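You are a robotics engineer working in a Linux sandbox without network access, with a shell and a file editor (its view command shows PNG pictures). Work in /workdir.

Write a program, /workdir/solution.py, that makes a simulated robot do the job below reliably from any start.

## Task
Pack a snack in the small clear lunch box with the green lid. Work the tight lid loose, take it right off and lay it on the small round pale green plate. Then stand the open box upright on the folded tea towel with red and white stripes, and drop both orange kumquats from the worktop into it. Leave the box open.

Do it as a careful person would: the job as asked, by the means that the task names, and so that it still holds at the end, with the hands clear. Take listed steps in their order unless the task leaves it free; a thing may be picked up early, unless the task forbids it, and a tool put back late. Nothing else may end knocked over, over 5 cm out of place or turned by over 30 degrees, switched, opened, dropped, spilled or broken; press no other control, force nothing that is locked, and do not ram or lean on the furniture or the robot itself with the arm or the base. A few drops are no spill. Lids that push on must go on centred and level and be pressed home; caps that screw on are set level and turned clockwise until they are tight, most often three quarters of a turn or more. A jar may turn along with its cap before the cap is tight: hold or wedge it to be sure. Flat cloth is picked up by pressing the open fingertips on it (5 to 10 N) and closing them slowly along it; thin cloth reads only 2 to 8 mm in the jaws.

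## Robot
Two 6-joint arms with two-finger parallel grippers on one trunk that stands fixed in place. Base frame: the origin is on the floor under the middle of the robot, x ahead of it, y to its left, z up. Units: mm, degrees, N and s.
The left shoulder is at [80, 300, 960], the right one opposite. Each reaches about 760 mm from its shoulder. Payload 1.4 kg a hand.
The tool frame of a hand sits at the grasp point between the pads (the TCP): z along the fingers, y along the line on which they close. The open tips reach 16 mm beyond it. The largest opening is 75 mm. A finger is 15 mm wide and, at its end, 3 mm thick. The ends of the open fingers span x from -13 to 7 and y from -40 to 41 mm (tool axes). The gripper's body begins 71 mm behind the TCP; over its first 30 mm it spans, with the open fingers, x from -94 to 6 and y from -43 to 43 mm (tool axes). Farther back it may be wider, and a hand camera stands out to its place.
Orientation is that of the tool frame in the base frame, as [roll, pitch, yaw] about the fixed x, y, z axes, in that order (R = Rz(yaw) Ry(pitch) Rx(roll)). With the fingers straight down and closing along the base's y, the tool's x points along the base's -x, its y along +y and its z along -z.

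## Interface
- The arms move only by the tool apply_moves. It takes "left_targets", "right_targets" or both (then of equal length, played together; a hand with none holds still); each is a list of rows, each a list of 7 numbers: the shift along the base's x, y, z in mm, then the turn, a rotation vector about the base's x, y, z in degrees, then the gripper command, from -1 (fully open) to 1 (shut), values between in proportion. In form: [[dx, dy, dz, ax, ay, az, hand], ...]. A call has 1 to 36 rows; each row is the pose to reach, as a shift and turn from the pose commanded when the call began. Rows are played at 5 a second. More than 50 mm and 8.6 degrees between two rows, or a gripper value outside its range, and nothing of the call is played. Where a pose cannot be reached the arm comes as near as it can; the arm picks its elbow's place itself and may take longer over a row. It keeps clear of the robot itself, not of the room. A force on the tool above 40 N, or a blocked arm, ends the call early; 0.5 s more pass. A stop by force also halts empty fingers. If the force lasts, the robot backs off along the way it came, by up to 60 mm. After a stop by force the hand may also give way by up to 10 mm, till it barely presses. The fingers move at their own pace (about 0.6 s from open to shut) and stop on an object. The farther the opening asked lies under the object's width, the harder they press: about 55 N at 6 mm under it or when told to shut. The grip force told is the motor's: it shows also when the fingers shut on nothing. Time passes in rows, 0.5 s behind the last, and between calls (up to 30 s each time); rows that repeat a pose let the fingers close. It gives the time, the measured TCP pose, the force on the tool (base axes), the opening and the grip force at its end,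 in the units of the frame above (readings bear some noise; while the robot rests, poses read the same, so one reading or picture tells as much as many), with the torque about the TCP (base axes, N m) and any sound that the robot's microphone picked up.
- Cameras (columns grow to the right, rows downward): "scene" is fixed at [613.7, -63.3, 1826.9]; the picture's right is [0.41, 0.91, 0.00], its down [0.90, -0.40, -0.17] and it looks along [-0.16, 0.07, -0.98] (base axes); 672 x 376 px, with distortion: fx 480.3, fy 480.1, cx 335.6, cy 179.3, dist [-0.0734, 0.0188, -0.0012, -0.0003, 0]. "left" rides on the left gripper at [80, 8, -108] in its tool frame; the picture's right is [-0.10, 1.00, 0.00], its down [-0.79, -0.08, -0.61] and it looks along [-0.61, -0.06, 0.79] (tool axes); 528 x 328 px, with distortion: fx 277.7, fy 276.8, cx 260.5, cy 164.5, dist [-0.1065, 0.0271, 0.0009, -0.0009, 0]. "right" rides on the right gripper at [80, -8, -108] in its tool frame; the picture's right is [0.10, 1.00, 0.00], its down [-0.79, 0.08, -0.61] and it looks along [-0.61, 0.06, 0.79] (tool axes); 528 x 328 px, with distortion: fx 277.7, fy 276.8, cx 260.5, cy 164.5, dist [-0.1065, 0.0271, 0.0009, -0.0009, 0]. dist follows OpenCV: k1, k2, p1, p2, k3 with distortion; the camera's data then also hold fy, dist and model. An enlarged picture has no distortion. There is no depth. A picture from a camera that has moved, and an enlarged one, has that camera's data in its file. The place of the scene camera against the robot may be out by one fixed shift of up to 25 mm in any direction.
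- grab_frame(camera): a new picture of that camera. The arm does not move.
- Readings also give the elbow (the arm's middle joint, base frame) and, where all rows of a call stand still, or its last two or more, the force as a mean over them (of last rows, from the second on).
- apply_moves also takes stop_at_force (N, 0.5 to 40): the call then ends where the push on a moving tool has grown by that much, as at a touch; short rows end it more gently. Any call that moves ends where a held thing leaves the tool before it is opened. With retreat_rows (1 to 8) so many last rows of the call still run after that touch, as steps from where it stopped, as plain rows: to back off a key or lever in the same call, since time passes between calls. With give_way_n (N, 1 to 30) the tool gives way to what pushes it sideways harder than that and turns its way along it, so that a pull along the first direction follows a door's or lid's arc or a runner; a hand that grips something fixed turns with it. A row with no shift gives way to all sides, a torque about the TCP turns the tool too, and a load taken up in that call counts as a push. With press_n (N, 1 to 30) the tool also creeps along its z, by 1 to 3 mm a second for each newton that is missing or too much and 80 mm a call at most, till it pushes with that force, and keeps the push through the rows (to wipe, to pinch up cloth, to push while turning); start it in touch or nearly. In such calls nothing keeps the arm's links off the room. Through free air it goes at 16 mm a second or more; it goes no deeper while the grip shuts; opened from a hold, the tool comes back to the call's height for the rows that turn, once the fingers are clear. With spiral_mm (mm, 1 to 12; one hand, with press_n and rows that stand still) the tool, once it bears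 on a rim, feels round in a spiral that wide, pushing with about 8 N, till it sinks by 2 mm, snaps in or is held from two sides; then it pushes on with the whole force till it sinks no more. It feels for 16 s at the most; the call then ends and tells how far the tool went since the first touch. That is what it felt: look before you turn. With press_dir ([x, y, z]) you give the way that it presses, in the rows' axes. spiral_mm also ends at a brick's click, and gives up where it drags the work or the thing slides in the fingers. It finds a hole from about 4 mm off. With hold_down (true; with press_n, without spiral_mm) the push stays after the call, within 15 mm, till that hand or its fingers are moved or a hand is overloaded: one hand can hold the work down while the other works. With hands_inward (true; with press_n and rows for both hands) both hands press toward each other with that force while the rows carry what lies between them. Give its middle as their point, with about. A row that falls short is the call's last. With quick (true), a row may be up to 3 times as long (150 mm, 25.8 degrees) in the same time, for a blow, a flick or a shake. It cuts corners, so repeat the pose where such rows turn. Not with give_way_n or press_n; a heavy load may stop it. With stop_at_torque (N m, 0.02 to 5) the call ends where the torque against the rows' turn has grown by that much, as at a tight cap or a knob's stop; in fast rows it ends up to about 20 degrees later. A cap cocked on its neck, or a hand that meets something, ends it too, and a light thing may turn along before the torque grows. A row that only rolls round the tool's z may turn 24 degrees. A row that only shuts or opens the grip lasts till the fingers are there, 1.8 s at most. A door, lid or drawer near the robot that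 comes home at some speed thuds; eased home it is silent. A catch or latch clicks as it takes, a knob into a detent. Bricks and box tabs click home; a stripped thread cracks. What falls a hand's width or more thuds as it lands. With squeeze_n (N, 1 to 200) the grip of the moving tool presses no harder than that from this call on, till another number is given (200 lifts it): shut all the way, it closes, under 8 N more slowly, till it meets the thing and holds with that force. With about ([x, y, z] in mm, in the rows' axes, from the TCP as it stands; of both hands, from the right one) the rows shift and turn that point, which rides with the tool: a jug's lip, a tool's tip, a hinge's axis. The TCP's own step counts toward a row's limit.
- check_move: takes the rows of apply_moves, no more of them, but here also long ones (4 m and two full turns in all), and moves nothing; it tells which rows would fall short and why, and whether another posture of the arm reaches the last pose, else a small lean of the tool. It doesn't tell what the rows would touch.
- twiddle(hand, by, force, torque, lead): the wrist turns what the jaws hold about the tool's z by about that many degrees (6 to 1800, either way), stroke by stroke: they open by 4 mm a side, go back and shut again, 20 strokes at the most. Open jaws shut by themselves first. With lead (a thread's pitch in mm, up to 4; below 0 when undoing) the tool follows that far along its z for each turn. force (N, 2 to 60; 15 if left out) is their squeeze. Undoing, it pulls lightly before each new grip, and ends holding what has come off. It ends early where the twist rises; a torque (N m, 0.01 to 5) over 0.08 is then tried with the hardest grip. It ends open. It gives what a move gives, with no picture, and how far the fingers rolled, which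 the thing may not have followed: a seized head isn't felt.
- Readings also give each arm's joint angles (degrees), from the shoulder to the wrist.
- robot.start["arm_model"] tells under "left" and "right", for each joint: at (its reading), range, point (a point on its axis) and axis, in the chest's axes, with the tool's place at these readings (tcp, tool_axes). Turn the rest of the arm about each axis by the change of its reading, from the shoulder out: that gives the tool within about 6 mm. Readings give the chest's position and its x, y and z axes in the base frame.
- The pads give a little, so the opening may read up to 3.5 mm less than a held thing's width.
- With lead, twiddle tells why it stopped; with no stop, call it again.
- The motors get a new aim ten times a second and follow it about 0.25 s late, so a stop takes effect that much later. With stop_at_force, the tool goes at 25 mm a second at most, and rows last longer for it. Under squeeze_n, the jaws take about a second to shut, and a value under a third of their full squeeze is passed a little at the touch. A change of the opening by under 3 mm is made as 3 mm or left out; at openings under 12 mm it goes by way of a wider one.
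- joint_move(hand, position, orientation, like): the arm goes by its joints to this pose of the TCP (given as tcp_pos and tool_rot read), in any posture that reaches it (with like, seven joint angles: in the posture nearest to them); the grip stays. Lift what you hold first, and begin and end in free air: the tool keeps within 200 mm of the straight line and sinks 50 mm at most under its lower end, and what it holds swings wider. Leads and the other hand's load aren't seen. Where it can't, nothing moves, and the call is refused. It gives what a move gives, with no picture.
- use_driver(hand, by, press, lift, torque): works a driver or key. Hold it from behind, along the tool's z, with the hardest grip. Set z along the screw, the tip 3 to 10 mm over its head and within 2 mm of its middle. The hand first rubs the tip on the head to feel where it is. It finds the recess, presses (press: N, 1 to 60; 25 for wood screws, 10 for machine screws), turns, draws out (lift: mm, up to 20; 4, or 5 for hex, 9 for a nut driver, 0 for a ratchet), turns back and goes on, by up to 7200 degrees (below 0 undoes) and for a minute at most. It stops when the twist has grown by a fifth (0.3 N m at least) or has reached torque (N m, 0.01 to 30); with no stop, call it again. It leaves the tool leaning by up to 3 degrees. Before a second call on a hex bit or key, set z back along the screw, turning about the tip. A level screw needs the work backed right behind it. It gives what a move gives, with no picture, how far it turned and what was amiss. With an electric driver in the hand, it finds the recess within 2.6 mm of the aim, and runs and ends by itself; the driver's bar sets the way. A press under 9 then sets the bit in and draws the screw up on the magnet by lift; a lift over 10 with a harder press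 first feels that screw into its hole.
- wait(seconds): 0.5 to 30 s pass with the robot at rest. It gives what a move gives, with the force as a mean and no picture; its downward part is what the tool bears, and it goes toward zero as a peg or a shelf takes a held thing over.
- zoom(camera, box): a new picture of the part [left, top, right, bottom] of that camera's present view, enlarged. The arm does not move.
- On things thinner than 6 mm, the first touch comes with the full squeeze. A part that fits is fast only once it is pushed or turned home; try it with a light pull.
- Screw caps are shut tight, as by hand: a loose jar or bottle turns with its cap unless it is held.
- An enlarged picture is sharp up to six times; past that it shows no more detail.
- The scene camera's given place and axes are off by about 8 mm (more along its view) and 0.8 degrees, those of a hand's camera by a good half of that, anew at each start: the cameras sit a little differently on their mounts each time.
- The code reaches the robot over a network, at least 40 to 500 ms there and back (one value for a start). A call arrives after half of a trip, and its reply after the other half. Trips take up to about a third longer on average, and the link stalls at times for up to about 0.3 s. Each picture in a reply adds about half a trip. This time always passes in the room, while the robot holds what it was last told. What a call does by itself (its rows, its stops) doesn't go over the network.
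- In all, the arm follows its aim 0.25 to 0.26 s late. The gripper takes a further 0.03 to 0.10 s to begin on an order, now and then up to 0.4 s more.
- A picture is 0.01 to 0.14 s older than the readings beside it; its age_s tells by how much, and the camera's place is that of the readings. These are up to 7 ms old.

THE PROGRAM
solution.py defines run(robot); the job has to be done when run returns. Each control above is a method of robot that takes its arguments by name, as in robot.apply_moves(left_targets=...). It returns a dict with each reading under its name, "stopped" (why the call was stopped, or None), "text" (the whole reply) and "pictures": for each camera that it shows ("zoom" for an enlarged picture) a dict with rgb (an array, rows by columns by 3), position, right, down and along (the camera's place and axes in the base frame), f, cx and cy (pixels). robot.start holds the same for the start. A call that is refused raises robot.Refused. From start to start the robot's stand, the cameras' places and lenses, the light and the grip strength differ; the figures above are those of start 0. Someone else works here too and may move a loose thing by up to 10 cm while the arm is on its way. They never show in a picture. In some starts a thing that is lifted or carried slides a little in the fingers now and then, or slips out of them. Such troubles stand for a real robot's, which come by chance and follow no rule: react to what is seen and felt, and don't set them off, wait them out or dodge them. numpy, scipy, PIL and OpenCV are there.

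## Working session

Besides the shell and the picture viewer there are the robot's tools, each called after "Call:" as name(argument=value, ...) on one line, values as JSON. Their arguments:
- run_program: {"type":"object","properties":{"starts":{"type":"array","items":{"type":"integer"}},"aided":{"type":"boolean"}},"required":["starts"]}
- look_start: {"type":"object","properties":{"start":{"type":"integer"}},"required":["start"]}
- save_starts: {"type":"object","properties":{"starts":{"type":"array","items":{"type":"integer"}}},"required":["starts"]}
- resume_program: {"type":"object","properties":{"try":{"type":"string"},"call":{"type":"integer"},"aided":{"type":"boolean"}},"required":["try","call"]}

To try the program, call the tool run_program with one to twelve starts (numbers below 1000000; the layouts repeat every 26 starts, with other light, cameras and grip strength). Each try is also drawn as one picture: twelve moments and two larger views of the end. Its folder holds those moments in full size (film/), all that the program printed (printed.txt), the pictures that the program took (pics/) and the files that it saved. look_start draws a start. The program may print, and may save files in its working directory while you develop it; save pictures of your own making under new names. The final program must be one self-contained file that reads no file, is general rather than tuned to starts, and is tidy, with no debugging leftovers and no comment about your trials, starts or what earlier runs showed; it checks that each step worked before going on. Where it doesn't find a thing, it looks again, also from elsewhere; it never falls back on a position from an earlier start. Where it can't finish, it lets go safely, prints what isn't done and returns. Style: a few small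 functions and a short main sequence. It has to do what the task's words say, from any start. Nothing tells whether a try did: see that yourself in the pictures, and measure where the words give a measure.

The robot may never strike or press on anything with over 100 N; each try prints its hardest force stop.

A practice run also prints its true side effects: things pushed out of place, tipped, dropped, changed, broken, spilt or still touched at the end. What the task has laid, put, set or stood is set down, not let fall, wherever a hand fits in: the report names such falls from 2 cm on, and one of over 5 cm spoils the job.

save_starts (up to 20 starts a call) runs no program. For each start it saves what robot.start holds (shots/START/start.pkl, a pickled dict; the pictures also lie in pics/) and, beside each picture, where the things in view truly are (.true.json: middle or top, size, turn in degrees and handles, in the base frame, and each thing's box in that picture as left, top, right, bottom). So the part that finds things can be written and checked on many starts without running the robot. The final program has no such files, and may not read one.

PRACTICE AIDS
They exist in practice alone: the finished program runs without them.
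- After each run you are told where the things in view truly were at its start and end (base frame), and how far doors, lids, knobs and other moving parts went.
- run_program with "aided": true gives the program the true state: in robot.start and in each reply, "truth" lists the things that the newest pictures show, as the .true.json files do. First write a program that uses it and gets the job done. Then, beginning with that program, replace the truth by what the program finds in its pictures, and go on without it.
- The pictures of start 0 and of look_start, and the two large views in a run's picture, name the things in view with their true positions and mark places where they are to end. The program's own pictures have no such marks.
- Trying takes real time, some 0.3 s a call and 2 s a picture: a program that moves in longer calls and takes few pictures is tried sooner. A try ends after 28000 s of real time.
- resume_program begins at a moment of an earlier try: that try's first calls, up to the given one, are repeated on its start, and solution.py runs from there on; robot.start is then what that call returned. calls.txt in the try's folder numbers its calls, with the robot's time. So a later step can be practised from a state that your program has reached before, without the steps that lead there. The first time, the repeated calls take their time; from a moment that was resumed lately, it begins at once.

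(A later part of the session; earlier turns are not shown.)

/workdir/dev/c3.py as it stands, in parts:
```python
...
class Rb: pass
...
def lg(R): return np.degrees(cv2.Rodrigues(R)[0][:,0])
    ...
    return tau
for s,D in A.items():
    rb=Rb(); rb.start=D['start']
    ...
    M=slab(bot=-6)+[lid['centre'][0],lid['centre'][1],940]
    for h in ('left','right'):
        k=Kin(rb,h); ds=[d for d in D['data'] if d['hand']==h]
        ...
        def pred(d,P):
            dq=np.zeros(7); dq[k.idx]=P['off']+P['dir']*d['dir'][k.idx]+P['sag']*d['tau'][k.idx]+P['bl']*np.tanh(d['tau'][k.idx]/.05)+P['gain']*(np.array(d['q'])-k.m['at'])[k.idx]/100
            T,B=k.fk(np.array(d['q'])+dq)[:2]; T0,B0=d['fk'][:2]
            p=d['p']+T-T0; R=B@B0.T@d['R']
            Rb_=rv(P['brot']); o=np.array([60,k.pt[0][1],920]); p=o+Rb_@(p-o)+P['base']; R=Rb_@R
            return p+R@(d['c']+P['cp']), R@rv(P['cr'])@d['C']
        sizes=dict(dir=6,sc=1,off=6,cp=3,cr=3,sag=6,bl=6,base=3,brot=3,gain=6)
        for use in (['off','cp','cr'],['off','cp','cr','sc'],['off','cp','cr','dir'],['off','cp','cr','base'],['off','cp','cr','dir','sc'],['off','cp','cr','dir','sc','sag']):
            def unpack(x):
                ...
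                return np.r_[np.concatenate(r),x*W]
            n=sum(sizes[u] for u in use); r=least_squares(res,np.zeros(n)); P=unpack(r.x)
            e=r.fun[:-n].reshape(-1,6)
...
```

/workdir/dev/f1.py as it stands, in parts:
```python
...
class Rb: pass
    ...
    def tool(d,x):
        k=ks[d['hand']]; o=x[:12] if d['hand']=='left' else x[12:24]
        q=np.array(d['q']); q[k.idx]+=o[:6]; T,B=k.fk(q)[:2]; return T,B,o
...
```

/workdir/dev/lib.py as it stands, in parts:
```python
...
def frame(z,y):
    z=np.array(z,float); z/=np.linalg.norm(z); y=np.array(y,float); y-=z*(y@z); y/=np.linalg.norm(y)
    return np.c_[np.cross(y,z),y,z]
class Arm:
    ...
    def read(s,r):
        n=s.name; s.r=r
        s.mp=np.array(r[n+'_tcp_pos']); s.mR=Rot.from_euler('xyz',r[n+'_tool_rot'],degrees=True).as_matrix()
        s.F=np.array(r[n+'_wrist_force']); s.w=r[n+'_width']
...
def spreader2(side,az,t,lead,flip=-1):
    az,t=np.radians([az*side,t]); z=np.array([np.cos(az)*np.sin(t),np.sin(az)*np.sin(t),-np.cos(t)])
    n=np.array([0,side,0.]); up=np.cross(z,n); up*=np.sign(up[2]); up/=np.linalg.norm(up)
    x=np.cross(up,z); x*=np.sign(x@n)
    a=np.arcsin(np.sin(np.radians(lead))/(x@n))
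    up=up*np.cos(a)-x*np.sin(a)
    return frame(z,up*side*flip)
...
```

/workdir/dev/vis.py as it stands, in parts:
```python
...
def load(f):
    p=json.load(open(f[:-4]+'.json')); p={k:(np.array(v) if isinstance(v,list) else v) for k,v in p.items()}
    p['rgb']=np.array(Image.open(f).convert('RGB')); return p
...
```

```bash
cd /workdir && python3 - <<'E'
import pickle,numpy as np
A=pickle.load(open('dev/cal_all.pkl','rb'))
for s in A:
  print(s,[ (i,d['hand'][0],[t['centre'] for t in d['truth'] if 'lid' in t['name']]) for i,d in enumerate(A[s]['data']) if i%5==0])
  print([np.round(d['F']).tolist() for d in A[s]['data'][:18]])
E
cat runs/014_start2/printed.txt | head -20
```

```text
0 [(0, 'l', [[620.0, -130.0, 938.0]]), (5, 'l', [[620.0, -130.0, 938.0], [960.0, -70.0, 963.0]]), (10, 'l', [[620.0, -130.0, 938.0]]), (15, 'l', [[620.0, -130.0, 938.0]]), (20, 'r', [[620.0, -130.0, 938.0], [960.0, -70.0, 963.0]]), (25, 'r', [[620.0, -130.0, 938.0]]), (30, 'r', [[620.0, -130.0, 938.0]]), (35, 'r', [[620.0, -130.0, 938.0], [960.0, -70.0, 963.0]])]
[[-5.0, 4.0, -3.0], [-3.0, 2.0, -1.0], [-2.0, 4.0, -2.0], [4.0, -3.0, 1.0], [-3.0, 0.0, -1.0], [3.0, -2.0, 3.0], [-3.0, 1.0, -1.0], [0.0, 0.0, 0.0], [-4.0, 2.0, -1.0], [3.0, -2.0, -2.0], [-11.0, 4.0, -3.0], [4.0, -2.0, 1.0], [-0.0, 0.0, 2.0], [-3.0, 1.0, 1.0], [-4.0, 0.0, 0.0], [-4.0, 1.0, 0.0], [0.0, -1.0, -1.0], [-1.0, -1.0, 1.0]]
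1 [(0, 'l', [[620.0, -30.0, 938.0]]), (5, 'l', [[620.0, -30.0, 938.0], [960.0, 30.0, 963.0]]), (10, 'l', [[620.0, -30.0, 938.0], [960.0, 30.0, 963.0]]), (15, 'l', [[620.0, -30.0, 938.0], [960.0, 30.0, 963.0]]), (20, 'r', [[620.0, -30.0, 938.0]]), (25, 'r', [[620.0, -30.0, 938.0]]), (30, 'r', [[620.0, -30.0, 938.0]]), (35, 'r', [[620.0, -30.0, 938.0]])]
[[4.0, -2.0, 3.0], [-4.0, 2.0, -2.0], [-6.0, 4.0, -4.0], [-8.0, 5.0, -4.0], [6.0, -4.0, 4.0], [-5.0, 1.0, -2.0], [2.0, -2.0, -0.0], [2.0, -3.0, 2.0], [2.0, -3.0, -1.0], [-4.0, 1.0, -0.0], [-3.0, -1.0, 0.0], [5.0, -1.0, 1.0], [-2.0, 3.0, -1.0], [-1.0, -0.0, 1.0], [7.0, -1.0, 2.0], [-0.0, -0.0, 3.0], [-2.0, -1.0, -1.0], [-4.0, 5.0, -2.0]]
2 [(0, 'l', [[620.0, -80.0, 938.0]]), (5, 'l', [[620.0, -80.0, 938.0], [960.0, -20.0, 963.0]]), (10, 'l', [[620.0, -80.0, 938.0], [960.0, -20.0, 963.0]]), (15, 'l', [[620.0, -80.0, 938.0], [960.0, -20.0, 963.0]]), (20, 'r', [[620.0, -80.0, 938.0], [960.0, -20.0, 963.0]]), (25, 'r', [[620.0, -80.0, 938.0], [960.0, -20.0, 963.0]]), (30, 'r', [[620.0, -80.0, 938.0]]), (35, 'r', [[620.0, -80.0, 938.0]])]
[[-6.0, 6.0, -4.0], [-0.0, -1.0, 0.0], [6.0, -4.0, 2.0], [0.0, -1.0, 1.0], [-1.0, 1.0, -1.0], [-4.0, 4.0, -2.0], [5.0, -4.0, 2.0], [6.0, -6.0, 2.0], [6.0, -2.0, 1.0], [-6.0, 1.0, -2.0], [-4.0, 4.0, -2.0], [2.0, 1.0, -1.0], [-6.0, 4.0, -4.0], [2.0, -2.0, 1.0], [8.0, -2.0, 2.0], [5.0, -1.0, -1.0], [4.0, -2.0, -1.0], [-5.0, 1.0, -3.0]]
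```

```bash
cd /workdir && python3 - <<'E'
s=open('dev/c3.py').read()
i=s.index("for use in ("); j=s.index("\n",i)
s=s[:i]+"for use in (['off','cp','cr'],['off','cp','cr','dir','sag','base']):"+s[j:]
s=s.replace("for s,D in A.items():","for s,D in list(A.items())[2:]:").replace("('left','right')","('left',)")
s=s.replace("np.zeros(n)); P=","np.zeros(n),loss='cauchy',f_scale=.5); P=")
s+="""
            for d,ee in zip(ds,e):
                c,R=pred(d,P); L0=M.mean(0)
                print(np.round(d['q']),'%.2f'%np.linalg.norm(ee),d['fit'][1]@(R.T@(L0-c))-(L0-d['fit'][2]),lg(R@d['fit'][1].T),d['pic']['age_s'] if 'age_s' in d['pic'] else '',d['tau'])
"""
open('dev/c4.py','w').write(s)
E
python3 dev/c4.py
```

```text
2 left rms px 2.28 off[ 0.32  2.11 -3.15  4.45  3.23 -2.89] cp[ 4.03 -7.01  3.96] cr[-0.12 -0.43  0.09]
[ 43.  40.   0.  41.  56. 107.  21.] 3.11 [ 1.71 -4.13  1.33] [ 0.1  -0.23  0.33] 0.021 [ 0.   10.81  0.    5.82  1.24 -0.13  0.  ]
[ 20.  44.   0.  37.  55.  72. -11.] 0.62 [-1.36  0.09  0.41] [-0.11 -0.59  0.17] 0.024 [ 0.   11.25  0.    5.84  1.26  0.13  0.  ]
[ 36.  32.   0.  62.  42. 100.  23.] 2.26 [-0.67 -5.07 -0.15] [ 0.07 -0.4   0.67] 0.021 [ 0.   10.22  0.    6.15  1.28 -0.08  0.  ]
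[27. 32.  0. 57. 45. 87.  4.] 2.99 [-0.96 -5.55  1.13] [ 0.05 -0.43  0.49] 0.044 [ 0.   10.26  0.    6.1   1.3   0.02  0.  ]
[45. 28.  0. 66. 40. 92.  6.] 1.06 [-0.03 -1.4   0.57] [-0.05 -0.23  0.42] 0.027 [ 0.    9.88  0.    6.19  1.3  -0.02  0.  ]
[ 40.  52.   0.  26.  58. 102.   8.] 2.67 [-1.06  4.66  0.53] [-0.19 -0.49 -0.1 ] 0.017 [ 0.   11.89  0.    5.72  1.26 -0.09  0.  ]
[ 38.  44.   0.  36.  62.  84. -15.] 0.90 [-0.53  1.05  1.35] [-0.14 -0.49  0.42] 0.014 [ 0.   11.08  0.    5.69  1.16  0.05  0.  ]
[ 45.  21.   0.  88.  10. 105. -94.] 1.90 [-2.36 -0.03 -0.85] [ 0.17 -0.69  0.7 ] 0.03 [ 0.    9.22  0.    6.46  1.53 -0.07 -0.  ]
[  29.   14.    0.  110.   -4.   77. -104.] 2.23 [-2.2   0.41 -1.32] [ 0.4  -0.49  0.39] 0.034 [ 0.    8.02  0.    6.14  1.51  0.07 -0.  ]
[  23.   31.    0.   75.   18.   50. -114.] 2.71 [ 1.43 -3.24 -0.21] [ 0.49 -0.75  0.45] 0.027 [ 0.   10.28  0.    6.32  1.37  0.21 -0.  ]
[ 37.  28.   0.  83.  12.  86. -89.] 1.37 [0.86 0.81 1.64] [ 0.42 -0.7   0.39] 0.033 [ 0.   10.08  0.    6.38  1.48  0.03 -0.  ]
[  24.   20.    0.   95.   13.   65. -112.] 0.58 [ 0.41 -0.47 -0.73] [ 0.31 -0.58  0.46] 0.037 [ 0.    8.91  0.    6.21  1.37  0.16 -0.  ]
[  31.   33.    0.   54.   38.   71. -104.] 2.47 [3.19 0.54 1.37] [ 0.41 -0.62  0.28] 0.03 [ 0.   10.36  0.    6.18  1.44  0.11 -0.  ]
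[ 46.  21.   0. 109. -11. 109. -81.] 0.70 [-1.52  2.07  0.98] [ 0.17 -0.49  0.79] 0.047 [ 0.    8.77  0.    5.97  1.52 -0.09 -0.  ]
[18. 34.  0. 65. 27. 56. 73.] 4.42 [-0.61 -6.76 -0.07] [-0.15 -0.84  0.41] 0.026 [ 0.   10.68  0.    6.3   1.37  0.2   0.  ]
[ 20.  27.   0. 106. -32.  63.  94.] 2.60 [-1.56 -3.69  0.79] [ 0.26 -1.09  0.36] 0.033 [0.   9.5  0.   5.94 1.62 0.05 0.  ]
[ 30.  17.   0. 122. -44.  86.  99.] 3.01 [-2.34 -2.71 -1.41] [ 0.25 -0.9   0.38] 0.039 [0.   7.97 0.   5.73 1.69 0.   0.  ]
[22. 45.  0. 34. 48. 59. 64.] 0.35 [-0.54 -0.1   0.28] [-0.14 -0.72  0.02] 0.023 [ 0.   11.35  0.    5.87  1.37  0.18  0.  ]
2 left rms px 2.32 off[ 1.17  2.42 -1.66  3.69  3.54 -2.33] cp[ 5.73 -8.54  1.17] cr[-0.34 -0.35  0.09] dir[-0.18  0.2   0.23  0.13 -0.14 -0.16] sag[ 0.   -0.06 -0.08  0.34  0.11 -0.  ] base[8.93 0.99 3.6 ]
[ 43.  40.   0.  41.  56. 107.  21.] 0.37 [0.39 0.12 0.13] [ 0.22 -0.1   0.2 ] 0.021 [ 0.   10.81  0.    5.82  1.24 -0.13  0.  ]
[ 20.  44.   0.  37.  55.  72. -11.] 3.13 [-2.35  6.02 -0.33] [ 0.12 -0.21  0.12] 0.024 [ 0.   11.25  0.    5.84  1.26  0.13  0.  ]
[ 36.  32.   0.  62.  42. 100.  23.] 1.52 [-0.55 -1.8  -1.45] [ 0.24 -0.14  0.54] 0.021 [ 0.   10.22  0.    6.15  1.28 -0.08  0.  ]
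[27. 32.  0. 57. 45. 87.  4.] 0.23 [-0.31 -0.06  0.17] [ 0.26 -0.07  0.44] 0.044 [ 0.   10.26  0.    6.1   1.3   0.02  0.  ]
[45. 28.  0. 66. 40. 92.  6.] 0.47 [ 0.44 -0.98 -0.19] [0.19 0.01 0.34] 0.027 [ 0.    9.88  0.    6.19  1.3  -0.02  0.  ]
[ 40.  52.   0.  26.  58. 102.   8.] 6.89 [ 0.72 11.38 -0.57] [ 0.06 -0.2  -0.55] 0.017 [ 0.   11.89  0.    5.72  1.26 -0.09  0.  ]
[ 38.  44.   0.  36.  62.  84. -15.] 2.11 [ 0.92  2.67 -0.32] [ 0.31 -0.19  0.42] 0.014 [ 0.   11.08  0.    5.69  1.16  0.05  0.  ]
[ 45.  21.   0.  88.  10. 105. -94.] 2.53 [-3.18 -0.27 -1.16] [-0.15 -0.45  0.54] 0.03 [ 0.    9.22  0.    6.46  1.53 -0.07 -0.  ]
[  29.   14.    0.  110.   -4.   77. -104.] 1.62 [-1.92  1.68 -0.2 ] [ 0.27 -0.01  0.18] 0.034 [ 0.    8.02  0.    6.14  1.51  0.07 -0.  ]
[  23.   31.    0.   75.   18.   50. -114.] 0.75 [-0.2   0.19  1.26] [0.52 0.04 0.21] 0.027 [ 0.   10.28  0.    6.32  1.37  0.21 -0.  ]
[ 37.  28.   0.  83.  12.  86. -89.] 0.53 [-0.38  0.3   1.03] [ 0.38 -0.49  0.16] 0.033 [ 0.   10.08  0.    6.38  1.48  0.03 -0.  ]
[  24.   20.    0.   95.   13.   65. -112.] 0.77 [0.15 1.26 0.33] [0.31 0.04 0.27] 0.037 [ 0.    8.91  0.    6.21  1.37  0.16 -0.  ]
[  31.   33.    0.   54.   38.   71. -104.] 0.83 [0.33 1.43 1.79] [ 0.43 -0.17  0.04] 0.03 [ 0.   10.36  0.    6.18  1.44  0.11 -0.  ]
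[ 46.  21.   0. 109. -11. 109. -81.] 0.51 [-1.57  0.5   1.09] [ 0.17 -0.36  0.5 ] 0.047 [ 0.    8.77  0.    5.97  1.52 -0.09 -0.  ]
[18. 34.  0. 65. 27. 56. 73.] 0.30 [ 0.63 -0.41 -0.91] [ 0.24 -0.07 -0.12] 0.026 [ 0.   10.68  0.    6.3   1.37  0.2   0.  ]
[ 20.  27.   0. 106. -32.  63.  94.] 0.48 [ 1.06 -0.03 -0.58] [ 0.3  -0.28 -0.19] 0.033 [0.   9.5  0.   5.94 1.62 0.05 0.  ]
[ 30.  17.   0. 122. -44.  86.  99.] 0.29 [ 0.65  0.31 -0.4 ] [ 0.31 -0.05 -0.17] 0.039 [0.   7.97 0.   5.73 1.69 0.   0.  ]
[22. 45.  0. 34. 48. 59. 64.] 4.56 [ 1.17  6.36 -1.08] [ 0.16  0.23 -0.28] 0.023 [ 0.   11.35  0.    5.87  1.37  0.18  0.  ]
```

```bash
mkdir -p /workdir/dev/p && cd /workdir && cat > dev/p/a_core.py <<'E'
"""Opens the lunch box, lays its lid on the plate, stands the box on the towel and puts the kumquats in.

Units are mm, degrees and N. A pose is a pair (position, rotation matrix) in the base frame.
"""
import cv2
import numpy as np
from scipy.optimize import least_squares

X, Y, Z = np.eye(3)
BOX = np.array([104.0, 144.0, 66.0])
LID = np.array([110.0, 150.0, 4.0])
PLATE_RADIUS, PLATE_HEIGHT = 80.0, 20.0
TOWEL = np.array([164.0, 158.0, 17.0])
KUMQUAT_RADIUS = 13.0

MAX_OPENING = 75.0
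TIP = np.array([0.0, 0.0, 16.0])            # fingertips, in the tool frame
TIP_CORNER = np.array([-7.0, 0.0, 16.0])    # their corner away from the camera
JOINTS = [0, 1, 3, 4, 5, 6]                 # the readings hold a dummy third joint
STIFFNESS = np.array([80.0, 80.0, 80.0, 10.0, 10.0, 10.0])  # N m per radian


class Failed(Exception):
    """A step that could not be done."""


# ---------------------------------------------------------------- geometry

def rot(vector):
    return cv2.Rodrigues(np.radians(np.asarray(vector, float)))[0]


def rotvec(matrix):
    return np.degrees(cv2.Rodrigues(matrix)[0][:, 0])


def aim(heading, tilt, roll=0.0):
    """Tool orientation: the fingers lean from straight down by tilt, toward heading."""
    return rot(heading * Z) @ rot((180 - tilt) * Y) @ rot(roll * Z)


def bearing(vector):
    return np.degrees(np.arctan2(vector[1], vector[0]))


def slab(size, radius):
    """Points that span a level slab with rounded edges, from the middle of its top."""
    angles = np.radians(np.arange(11.25, 360, 22.5))
    ring = np.c_[np.cos(angles), np.sin(angles)]
    corners = np.sign(ring) * (np.array(size[:2]) / 2 - radius)
    bevel = 0.6 * radius
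    levels = ((0, bevel), (-bevel, 0), (bevel - size[2], 0), (-size[2], bevel))
    return np.vstack([np.c_[corners + (radius - inset) * ring, np.full(len(ring), z)] for z, inset in levels])


def placed(points, place):
    """Points of a thing that stands at place = (x, y, z, yaw)."""
    return points @ rot(place[3] * Z).T + place[:3]


def outside(model, points):
    """How far each 2D point lies outside the convex hull of the model points."""
    hull = model[cv2.convexHull((model * 1000).astype(np.float32), returnPoints=False)[:, 0]]
    edges = np.roll(hull, -1, 0) - hull
    normals = np.c_[edges[:, 1], -edges[:, 0]] / (np.linalg.norm(edges, axis=1)[:, None] + 1e-12)
    return (points @ normals.T - (hull * normals).sum(1)).max(1)


def robust_fit(misfit, mean, root):
    """Values near mean (covariance root @ root.T) with the least misfit in pixels; also their covariance."""
    unit = np.eye(root.shape[1])
    u = np.zeros(len(unit))
    for scale in (40, 20, 10, 5, 2.5, 1.2, 0.7, 0.7):
        r = misfit(mean + root @ u)
        slope = np.array([misfit(mean + root @ (u + 1e-3 * e)) - r for e in unit]).T * 1e3
        weight = 1 / (scale ** 2 + r ** 2)
        hessian = slope.T @ (slope * weight[:, None]) + unit
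        u -= np.linalg.solve(hessian, slope.T @ (weight * r) + u)
    return mean + root @ u, root @ np.linalg.solve(hessian, root.T)


LID_SHAPE = slab([LID[0], LID[1], 6.0], 3.0)


# ---------------------------------------------------------------- arms

class Arm:
    """Kinematics of one arm, with what was last read from it and asked of it."""

    def __init__(self, start, name):
        model = start["arm_model"][name]
        self.name = name
        self.side = 1 if name == "left" else -1
        self.zero, self.limits, self.axes, self.points = (
            np.array(model[key], float)[JOINTS] for key in ("at", "range", "axis", "point"))
        self.points += start["chest position"]
        self.tool = np.add(model["tcp"], start["chest position"]), np.transpose(model["tool_axes"])
        self.offsets = np.zeros(6)      # true joint angles less their readings
        self.lag = np.zeros((2, 6))     # how far a joint stops from its command, going down and going up
        self.read(start)
        self.command = self.joints.copy()
        self.opening = MAX_OPENING

    def read(self, reply):
        self.joints = np.array(reply[self.name + "_joint angles"], float)[JOINTS]
        self.width = reply[self.name + "_width"]

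    def chain(self, joints):
        """Tool position and orientation, and each joint's axis and place."""
        turn, shift, axes, places = np.eye(3), np.zeros(3), [], []
        for axis, point, angle in zip(self.axes, self.points, joints - self.zero):
            axes.append(turn @ axis)
            places.append(turn @ point + shift)
            turn = turn @ rot(axis * angle)
            shift = places[-1] - turn @ point
        return turn @ self.tool[0] + shift, turn @ self.tool[1], np.array(axes), np.array(places)

    def pose(self):
        return self.chain(self.joints + self.offsets)[:2]

    def solve(self, position, orientation):
        """Joint readings that bring the tool to a pose, or None if it is out of reach."""
        def miss(joints):
            p, r = self.chain(joints + self.offsets)[:2]
            return np.r_[p - position, 3 * rotvec(r @ orientation.T)]
        fit = least_squares(miss, self.zero, bounds=(self.limits[:, 0] + 2, self.limits[:, 1] - 2))
        return fit.x if np.linalg.norm(fit.fun) < 0.5 else None

    def wind_up(self, joints, force):
        """How far the soft joints must be driven past a posture to push with the fingertips."""
        position, orientation, axes, places = self.chain(joints)
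        torque = np.cross(axes, position + orientation @ TIP_CORNER - places) @ force / 1000
        return np.degrees(torque / STIFFNESS)

    def rows(self, command, opening, count):
        """Rows that take the joints evenly from the present command to a new one."""
        p0, r0 = self.chain(self.command)[:2]
        poses = [self.chain(q)[:2] for q in np.linspace(self.command, command, count + 1)[1:]]
        grips = 1 - 2 * np.linspace(self.opening, opening, count + 1)[1:] / MAX_OPENING
        return np.array([[*(p - p0), *rotvec(r @ r0.T), grip] for (p, r), grip in zip(poses, grips)])
E
cat > dev/k1.py <<'E'
import sys,pickle,time
sys.path.insert(0,'dev/p'); sys.path.insert(0,'dev')
from a_core import *
import lib
np.set_printoptions(precision=1,suppress=True,linewidth=200)
st=pickle.load(open('shots/0/start.pkl','rb'))
L,R=Arm(st,'left'),Arm(st,'right')
print(abs(aim(30,40,20)-lib.aim(30,40,20)).max())
for a in (L,R):
    print(a.name,'roll', [ (r,np.round(aim(-65*a.side,90,r)[:,0],2)) for r in (90,-90)])
    for by in (-230,-130,-30,70):
      for az in (55,65,70,75,85):
        T=aim(-az*a.side,95,-90*a.side if False else 90*a.side)
        if T[0,0]<0: T=aim(-az*a.side,95,-90*a.side)
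        t=time.time(); q=a.solve(np.array([515,by+72*a.side,927])-T@TIP_CORNER,T)
        if q is None: print(by,az,None); continue
        w=a.wind_up(q,-a.side*Y*15); p=a.chain(q+w)[0]-a.chain(q)[0]
        print(by,az,q,'wind',w,p,np.linalg.norm(p).round(),round(time.time()-t,3))
E
python3 dev/k1.py
```

```text
2.220446049250313e-16
left roll [(90, array([ 0.9,  0.4, -0. ])), (-90, array([-0.9, -0.4, -0. ]))]
-230 55 [ 45.9  55.8 101.9 -72.8  80.9 -89.2] wind [  4.9  -0.3  -1.4   1.4 -11.6   0.2] [-62.9 -62.7   6.3] 89.0 0.011
-230 65 [ 41.9  56.2 101.1 -72.7  67.  -87.9] wind [ 4.9 -0.2 -1.3  1.3 -9.5  0.3] [-60.7 -55.    5.1] 82.0 0.008
-230 70 [ 40.   56.8  99.7 -72.3  60.1 -87.1] wind [ 4.9 -0.2 -1.2  1.3 -8.4  0.3] [-58.7 -51.4   4.4] 78.0 0.008
-230 75 [ 38.1  57.7  97.7 -71.7  53.3 -86.3] wind [ 4.9 -0.2 -1.2  1.3 -7.2  0.3] [-56.2 -48.1   3.8] 74.0 0.009
-230 85 [ 34.9  60.5  91.7 -70.   40.1 -84. ] wind [ 4.9 -0.2 -1.   1.3 -4.6  0.3] [-50.1 -43.    2.8] 66.0 0.008
-130 55 [ 35.7  48.6 121.  -84.9  70.8 -88.3] wind [  4.9  -0.2  -1.3   1.1 -11.6   0.2] [-53.6 -62.7   4.3] 83.0 0.011
-130 65 [ 31.2  49.6 118.7 -84.3  56.4 -86.7] wind [ 4.9 -0.2 -1.1  1.1 -9.5  0.3] [-51.6 -54.7   2.9] 75.0 0.011
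-130 70 [ 29.2  50.5 116.6 -83.7  49.4 -85.7] wind [ 4.9 -0.2 -1.1  1.  -8.4  0.3] [-49.8 -51.    2.2] 71.0 0.009
-130 75 [ 27.3  51.6 114.1 -83.1  42.5 -84.5] wind [ 4.9 -0.2 -1.   1.  -7.2  0.3] [-47.4 -47.8   1.6] 67.0 0.009
-130 85 [ 24.1  54.7 107.3 -82.2  29.5 -81.1] wind [ 4.9 -0.1 -0.8  1.  -4.7  0.3] [-41.5 -42.8   0.6] 60.0 0.009
-30 55 None
-30 65 None
-30 70 None
-30 75 None
-30 85 None
70 55 None
70 65 None
70 70 None
70 75 None
70 85 None
right roll [(90, array([-0.9,  0.4, -0. ])), (-90, array([ 0.9, -0.4, -0. ]))]
-230 55 None
-230 65 None
-230 70 None
-230 75 None
-230 85 None
-130 55 None
-130 65 None
-130 70 None
-130 75 None
-130 85 None
-30 55 None
-30 65 None
-30 70 None
-30 75 None
-30 85 None
70 55 None
70 65 None
70 70 None
70 75 None
70 85 None
```

```bash
cd /workdir && cat > dev/k2.py <<'E'
import sys,pickle,time
sys.path.insert(0,'dev/p'); sys.path.insert(0,'dev')
from a_core import *
np.set_printoptions(precision=0,suppress=True,linewidth=200)
st=pickle.load(open('shots/0/start.pkl','rb'))
L,R=Arm(st,'left'),Arm(st,'right')
def tmax(a,p,az,roll,tip=TIP_CORNER):
    last=None
    for t in range(70,106,2):
        T=aim(az,t,roll); q=a.solve(p-T@tip,T)
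        if q is None: break
        last=(t,q)
    return last
for a in (L,R):
  for x in (515,545,585):
    for by in (-130,-80,-30):
        print(a.name,x,by,[ (az,)+(tmax(a,np.array([x,by+72*a.side,927]),-az*a.side,90*a.side) or (0,))[:1] for az in (50,55,60,65,70,75,80)])
print('front')
for a in (L,R):
  for x in (500,530,570):
    for by in (-130,-80,-30):
        print(a.name,x,by,[ (az,)+(tmax(a,np.array([x,by,938]),az,90*a.side) or (0,))[:1] for az in (-30,-15,0,15,30)])
E
python3 dev/k2.py
```

```text
left 515 -130 [(50, 94), (55, 94), (60, 94), (65, 96), (70, 96), (75, 96), (80, 96)]
left 515 -80 [(50, 92), (55, 92), (60, 92), (65, 92), (70, 94), (75, 94), (80, 0)]
left 515 -30 [(50, 90), (55, 90), (60, 90), (65, 92), (70, 92), (75, 0), (80, 0)]
left 545 -130 [(50, 98), (55, 98), (60, 98), (65, 98), (70, 98), (75, 98), (80, 98)]
left 545 -80 [(50, 94), (55, 94), (60, 94), (65, 94), (70, 96), (75, 96), (80, 0)]
left 545 -30 [(50, 92), (55, 92), (60, 92), (65, 94), (70, 94), (75, 0), (80, 0)]
left 585 -130 [(50, 102), (55, 102), (60, 102), (65, 102), (70, 102), (75, 102), (80, 0)]
left 585 -80 [(50, 98), (55, 98), (60, 98), (65, 98), (70, 98), (75, 0), (80, 0)]
left 585 -30 [(50, 96), (55, 96), (60, 96), (65, 96), (70, 0), (75, 0), (80, 0)]
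right 515 -130 [(50, 88), (55, 0), (60, 0), (65, 0), (70, 0), (75, 0), (80, 0)]
right 515 -80 [(50, 88), (55, 88), (60, 0), (65, 0), (70, 0), (75, 0), (80, 0)]
right 515 -30 [(50, 88), (55, 88), (60, 90), (65, 0), (70, 0), (75, 0), (80, 0)]
right 545 -130 [(50, 90), (55, 0), (60, 0), (65, 0), (70, 0), (75, 0), (80, 0)]
right 545 -80 [(50, 90), (55, 90), (60, 0), (65, 0), (70, 0), (75, 0), (80, 0)]
right 545 -30 [(50, 90), (55, 90), (60, 92), (65, 0), (70, 0), (75, 0), (80, 0)]
right 585 -130 [(50, 92), (55, 0), (60, 0), (65, 0), (70, 0), (75, 0), (80, 0)]
right 585 -80 [(50, 92), (55, 92), (60, 0), (65, 0), (70, 0), (75, 0), (80, 0)]
right 585 -30 [(50, 94), (55, 94), (60, 94), (65, 0), (70, 0), (75, 0), (80, 0)]
front
left 500 -130 [(-30, 104), (-15, 104), (0, 104), (15, 0), (30, 0)]
left 500 -80 [(-30, 98), (-15, 100), (0, 102), (15, 98), (30, 0)]
left 500 -30 [(-30, 94), (-15, 96), (0, 98), (15, 98), (30, 0)]
left 530 -130 [(-30, 104), (-15, 104), (0, 104), (15, 0), (30, 0)]
left 530 -80 [(-30, 100), (-15, 102), (0, 104), (15, 98), (30, 0)]
left 530 -30 [(-30, 96), (-15, 98), (0, 100), (15, 100), (30, 0)]
left 570 -130 [(-30, 104), (-15, 104), (0, 104), (15, 0), (30, 0)]
left 570 -80 [(-30, 104), (-15, 104), (0, 104), (15, 100), (30, 0)]
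left 570 -30 [(-30, 100), (-15, 102), (0, 104), (15, 102), (30, 0)]
right 500 -130 [(-30, 92), (-15, 92), (0, 90), (15, 88), (30, 86)]
right 500 -80 [(-30, 92), (-15, 94), (0, 92), (15, 90), (30, 88)]
right 500 -30 [(-30, 92), (-15, 96), (0, 94), (15, 92), (30, 90)]
right 530 -130 [(-30, 94), (-15, 94), (0, 92), (15, 90), (30, 88)]
right 530 -80 [(-30, 94), (-15, 96), (0, 94), (15, 92), (30, 90)]
right 530 -30 [(-30, 94), (-15, 98), (0, 96), (15, 94), (30, 92)]
right 570 -130 [(-30, 96), (-15, 96), (0, 94), (15, 92), (30, 92)]
right 570 -80 [(-30, 98), (-15, 98), (0, 98), (15, 94), (30, 94)]
right 570 -30 [(-30, 96), (-15, 100), (0, 100), (15, 98), (30, 96)]
```

```bash
cd /workdir && cat > dev/k3.py <<'E'
import sys,pickle,time
sys.path.insert(0,'dev/p'); sys.path.insert(0,'dev')
from a_core import *
import lib
np.set_printoptions(precision=1,suppress=True,linewidth=200)
st=pickle.load(open('shots/0/start.pkl','rb'))
L,R=Arm(st,'left'),Arm(st,'right')
for a in (L,R): a.limits=a.limits+[-40,40]
T=lib.spreader2(1,55,82,2); q=R.solve(np.array([543,-206,922])-T@TIP_CORNER,T); print(q,R.wind_up(q,13*Y),T)
T=lib.spreader2(-1,55,82,4); q=L.solve(np.array([543,-62,922])-T@TIP_CORNER,T); print(q,L.wind_up(q,-13*Y),T)
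for az in (40,45,50,55,60):
  for t in (85,90,95):
    T=aim(az,t,-90); q=R.solve(np.array([515,-202,927])-T@TIP_CORNER,T); print(az,t,q,R.wind_up(q,15*Y))
E
python3 dev/k3.py; grep -n "joint" runs/012_start0/printed.txt | head
```

```text
[ -5.3  29.  132.9 -56.1  30.7 -89. ] [  4.5   0.    0.2   0.4 -10.2   0.1] [[ 0.8 -0.3  0.6]
 [-0.6  0.   0.8]
 [-0.3 -1.  -0.1]]
[ 33.8  39.6 114.2 -55.3  69.  -75. ] [  4.5  -0.2  -1.3  -2.  -10.    0.2] [[ 0.8  0.3  0.6]
 [ 0.6  0.1 -0.8]
 [-0.3  0.9 -0.1]]
40 85 [  1.9  28.3 148.5 -80.5  52.1 -93.9] [  4.9  -0.   -0.1  -0.1 -14.1  -0.2]
40 90 [  1.8  35.4 148.2 -93.6  51.8 -90. ] [  4.9  -0.   -0.1   0.  -14.1  -0. ]
40 95 [   1.9   42.6  146.6 -105.6   52.1  -86.1] [  4.9  -0.   -0.1   0.1 -14.1   0.2]
45 85 [ -0.8  28.8 146.5 -78.2  44.4 -95.1] [  4.9   0.    0.    0.  -13.4  -0.2]
45 90 [ -0.9  35.8 146.2 -92.   44.1 -90. ] [  4.9   0.    0.   -0.  -13.3  -0. ]
45 95 [  -0.8   43.1  144.6 -104.9   44.4  -84.9] [  4.9   0.    0.   -0.  -13.4   0.2]
50 85 [ -3.2  29.4 144.1 -75.1  37.1 -96.6] [  4.9   0.    0.2   0.1 -12.5  -0.2]
50 90 [ -3.3  36.5 143.8 -90.3  36.7 -90. ] [  4.9   0.    0.2  -0.  -12.5  -0. ]
50 95 [  -3.2   43.9  142.1 -104.3   37.1  -83.3] [  4.9   0.    0.1  -0.1 -12.5   0.2]
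55 85 [ -5.3  30.  141.2 -71.2  30.1 -98.7] [  4.9   0.    0.3   0.2 -11.6  -0.2]
55 90 [ -5.4  37.3 141.  -88.3  29.6 -90. ] [  4.9   0.    0.2  -0.  -11.6  -0. ]
55 95 [  -5.3   44.9  139.1 -104.1   30.1  -81.3] [  4.9   0.    0.2  -0.2 -11.6   0.2]
60 85 [  -7.    30.6  137.8  -65.9   23.5 -101.6] [  4.9   0.    0.3   0.3 -10.6  -0.2]
60 90 [ -7.1  38.3 137.8 -86.1  22.9 -90. ] [  4.9   0.    0.3  -0.  -10.6  -0. ]
60 95 [  -7.    46.4  135.7 -104.7   23.5  -78.4] [  4.9   0.    0.3  -0.3 -10.6   0.2]
```

```bash
cd /workdir && cat > dev/k2.py <<'E'
import sys,pickle,time
sys.path.insert(0,'dev/p'); sys.path.insert(0,'dev')
from a_core import *
np.set_printoptions(precision=0,suppress=True,linewidth=200)
st=pickle.load(open('shots/0/start.pkl','rb'))
L,R=Arm(st,'left'),Arm(st,'right')
def tmax(a,p,az,roll,tip=TIP_CORNER):
    for t in range(100,78,-1):
        T=aim(az,t,roll); q=a.solve(p-T@tip,T)
        if q is not None: return (t,int((q+a.wind_up(q,-a.side*Y*16))[4]))
for a in (L,R):
  for x in (515,545,585):
    for by in (-130,-80,-30):
        print(a.name,x,by,[ (az,tmax(a,np.array([x,by+72*a.side,927]),-az*a.side,90*a.side)) for az in (55,60,65,70,75,80)])
E
python3 dev/k2.py
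```

```text
left 515 -130 [(55, (95, 58)), (60, (95, 52)), (65, (96, 46)), (70, (96, 40)), (75, (96, 34)), (80, (96, 29))]
left 515 -80 [(55, (93, 52)), (60, (93, 45)), (65, (93, 39)), (70, (94, 33)), (75, (94, 28)), (80, (94, 23))]
left 515 -30 [(55, (91, 44)), (60, (91, 38)), (65, (92, 32)), (70, (92, 26)), (75, (92, 21)), (80, (92, 16))]
left 545 -130 [(55, (98, 56)), (60, (98, 50)), (65, (98, 44)), (70, (98, 38)), (75, (98, 33)), (80, (98, 28))]
left 545 -80 [(55, (95, 49)), (60, (95, 43)), (65, (95, 38)), (70, (96, 32)), (75, (96, 27)), (80, (96, 22))]
left 545 -30 [(55, (93, 43)), (60, (93, 36)), (65, (94, 31)), (70, (94, 25)), (75, (94, 20)), (80, (94, 15))]
left 585 -130 [(55, (100, 53)), (60, (100, 47)), (65, (100, 42)), (70, (100, 36)), (75, (100, 31)), (80, (100, 26))]
left 585 -80 [(55, (99, 47)), (60, (99, 42)), (65, (99, 36)), (70, (99, 31)), (75, (99, 26)), (80, (98, 21))]
left 585 -30 [(55, (96, 41)), (60, (97, 35)), (65, (97, 30)), (70, (97, 24)), (75, (97, 19)), (80, (96, 15))]
right 515 -130 [(55, (89, 17)), (60, (90, 11)), (65, (90, 6)), (70, (90, 1)), (75, (90, -3)), (80, None)]
right 515 -80 [(55, (89, 26)), (60, (90, 20)), (65, (90, 14)), (70, (91, 9)), (75, (91, 4)), (80, (90, 0))]
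right 515 -30 [(55, (89, 34)), (60, (90, 28)), (65, (90, 22)), (70, (91, 17)), (75, (91, 12)), (80, (91, 7))]
right 545 -130 [(55, (91, 17)), (60, (91, 12)), (65, (91, 7)), (70, (91, 2)), (75, (91, -2)), (80, None)]
right 545 -80 [(55, (91, 25)), (60, (91, 20)), (65, (92, 14)), (70, (92, 9)), (75, (92, 4)), (80, (91, 0))]
right 545 -30 [(55, (91, 33)), (60, (92, 27)), (65, (92, 22)), (70, (92, 16)), (75, (92, 11)), (80, (92, 7))]
right 585 -130 [(55, (93, 18)), (60, (93, 13)), (65, (93, 8)), (70, (92, 3)), (75, (91, -1)), (80, None)]
right 585 -80 [(55, (93, 25)), (60, (94, 20)), (65, (94, 14)), (70, (94, 10)), (75, (93, 5)), (80, (92, 1))]
right 585 -30 [(55, (94, 32)), (60, (95, 27)), (65, (95, 21)), (70, (95, 16)), (75, (94, 11)), (80, (94, 7))]
```

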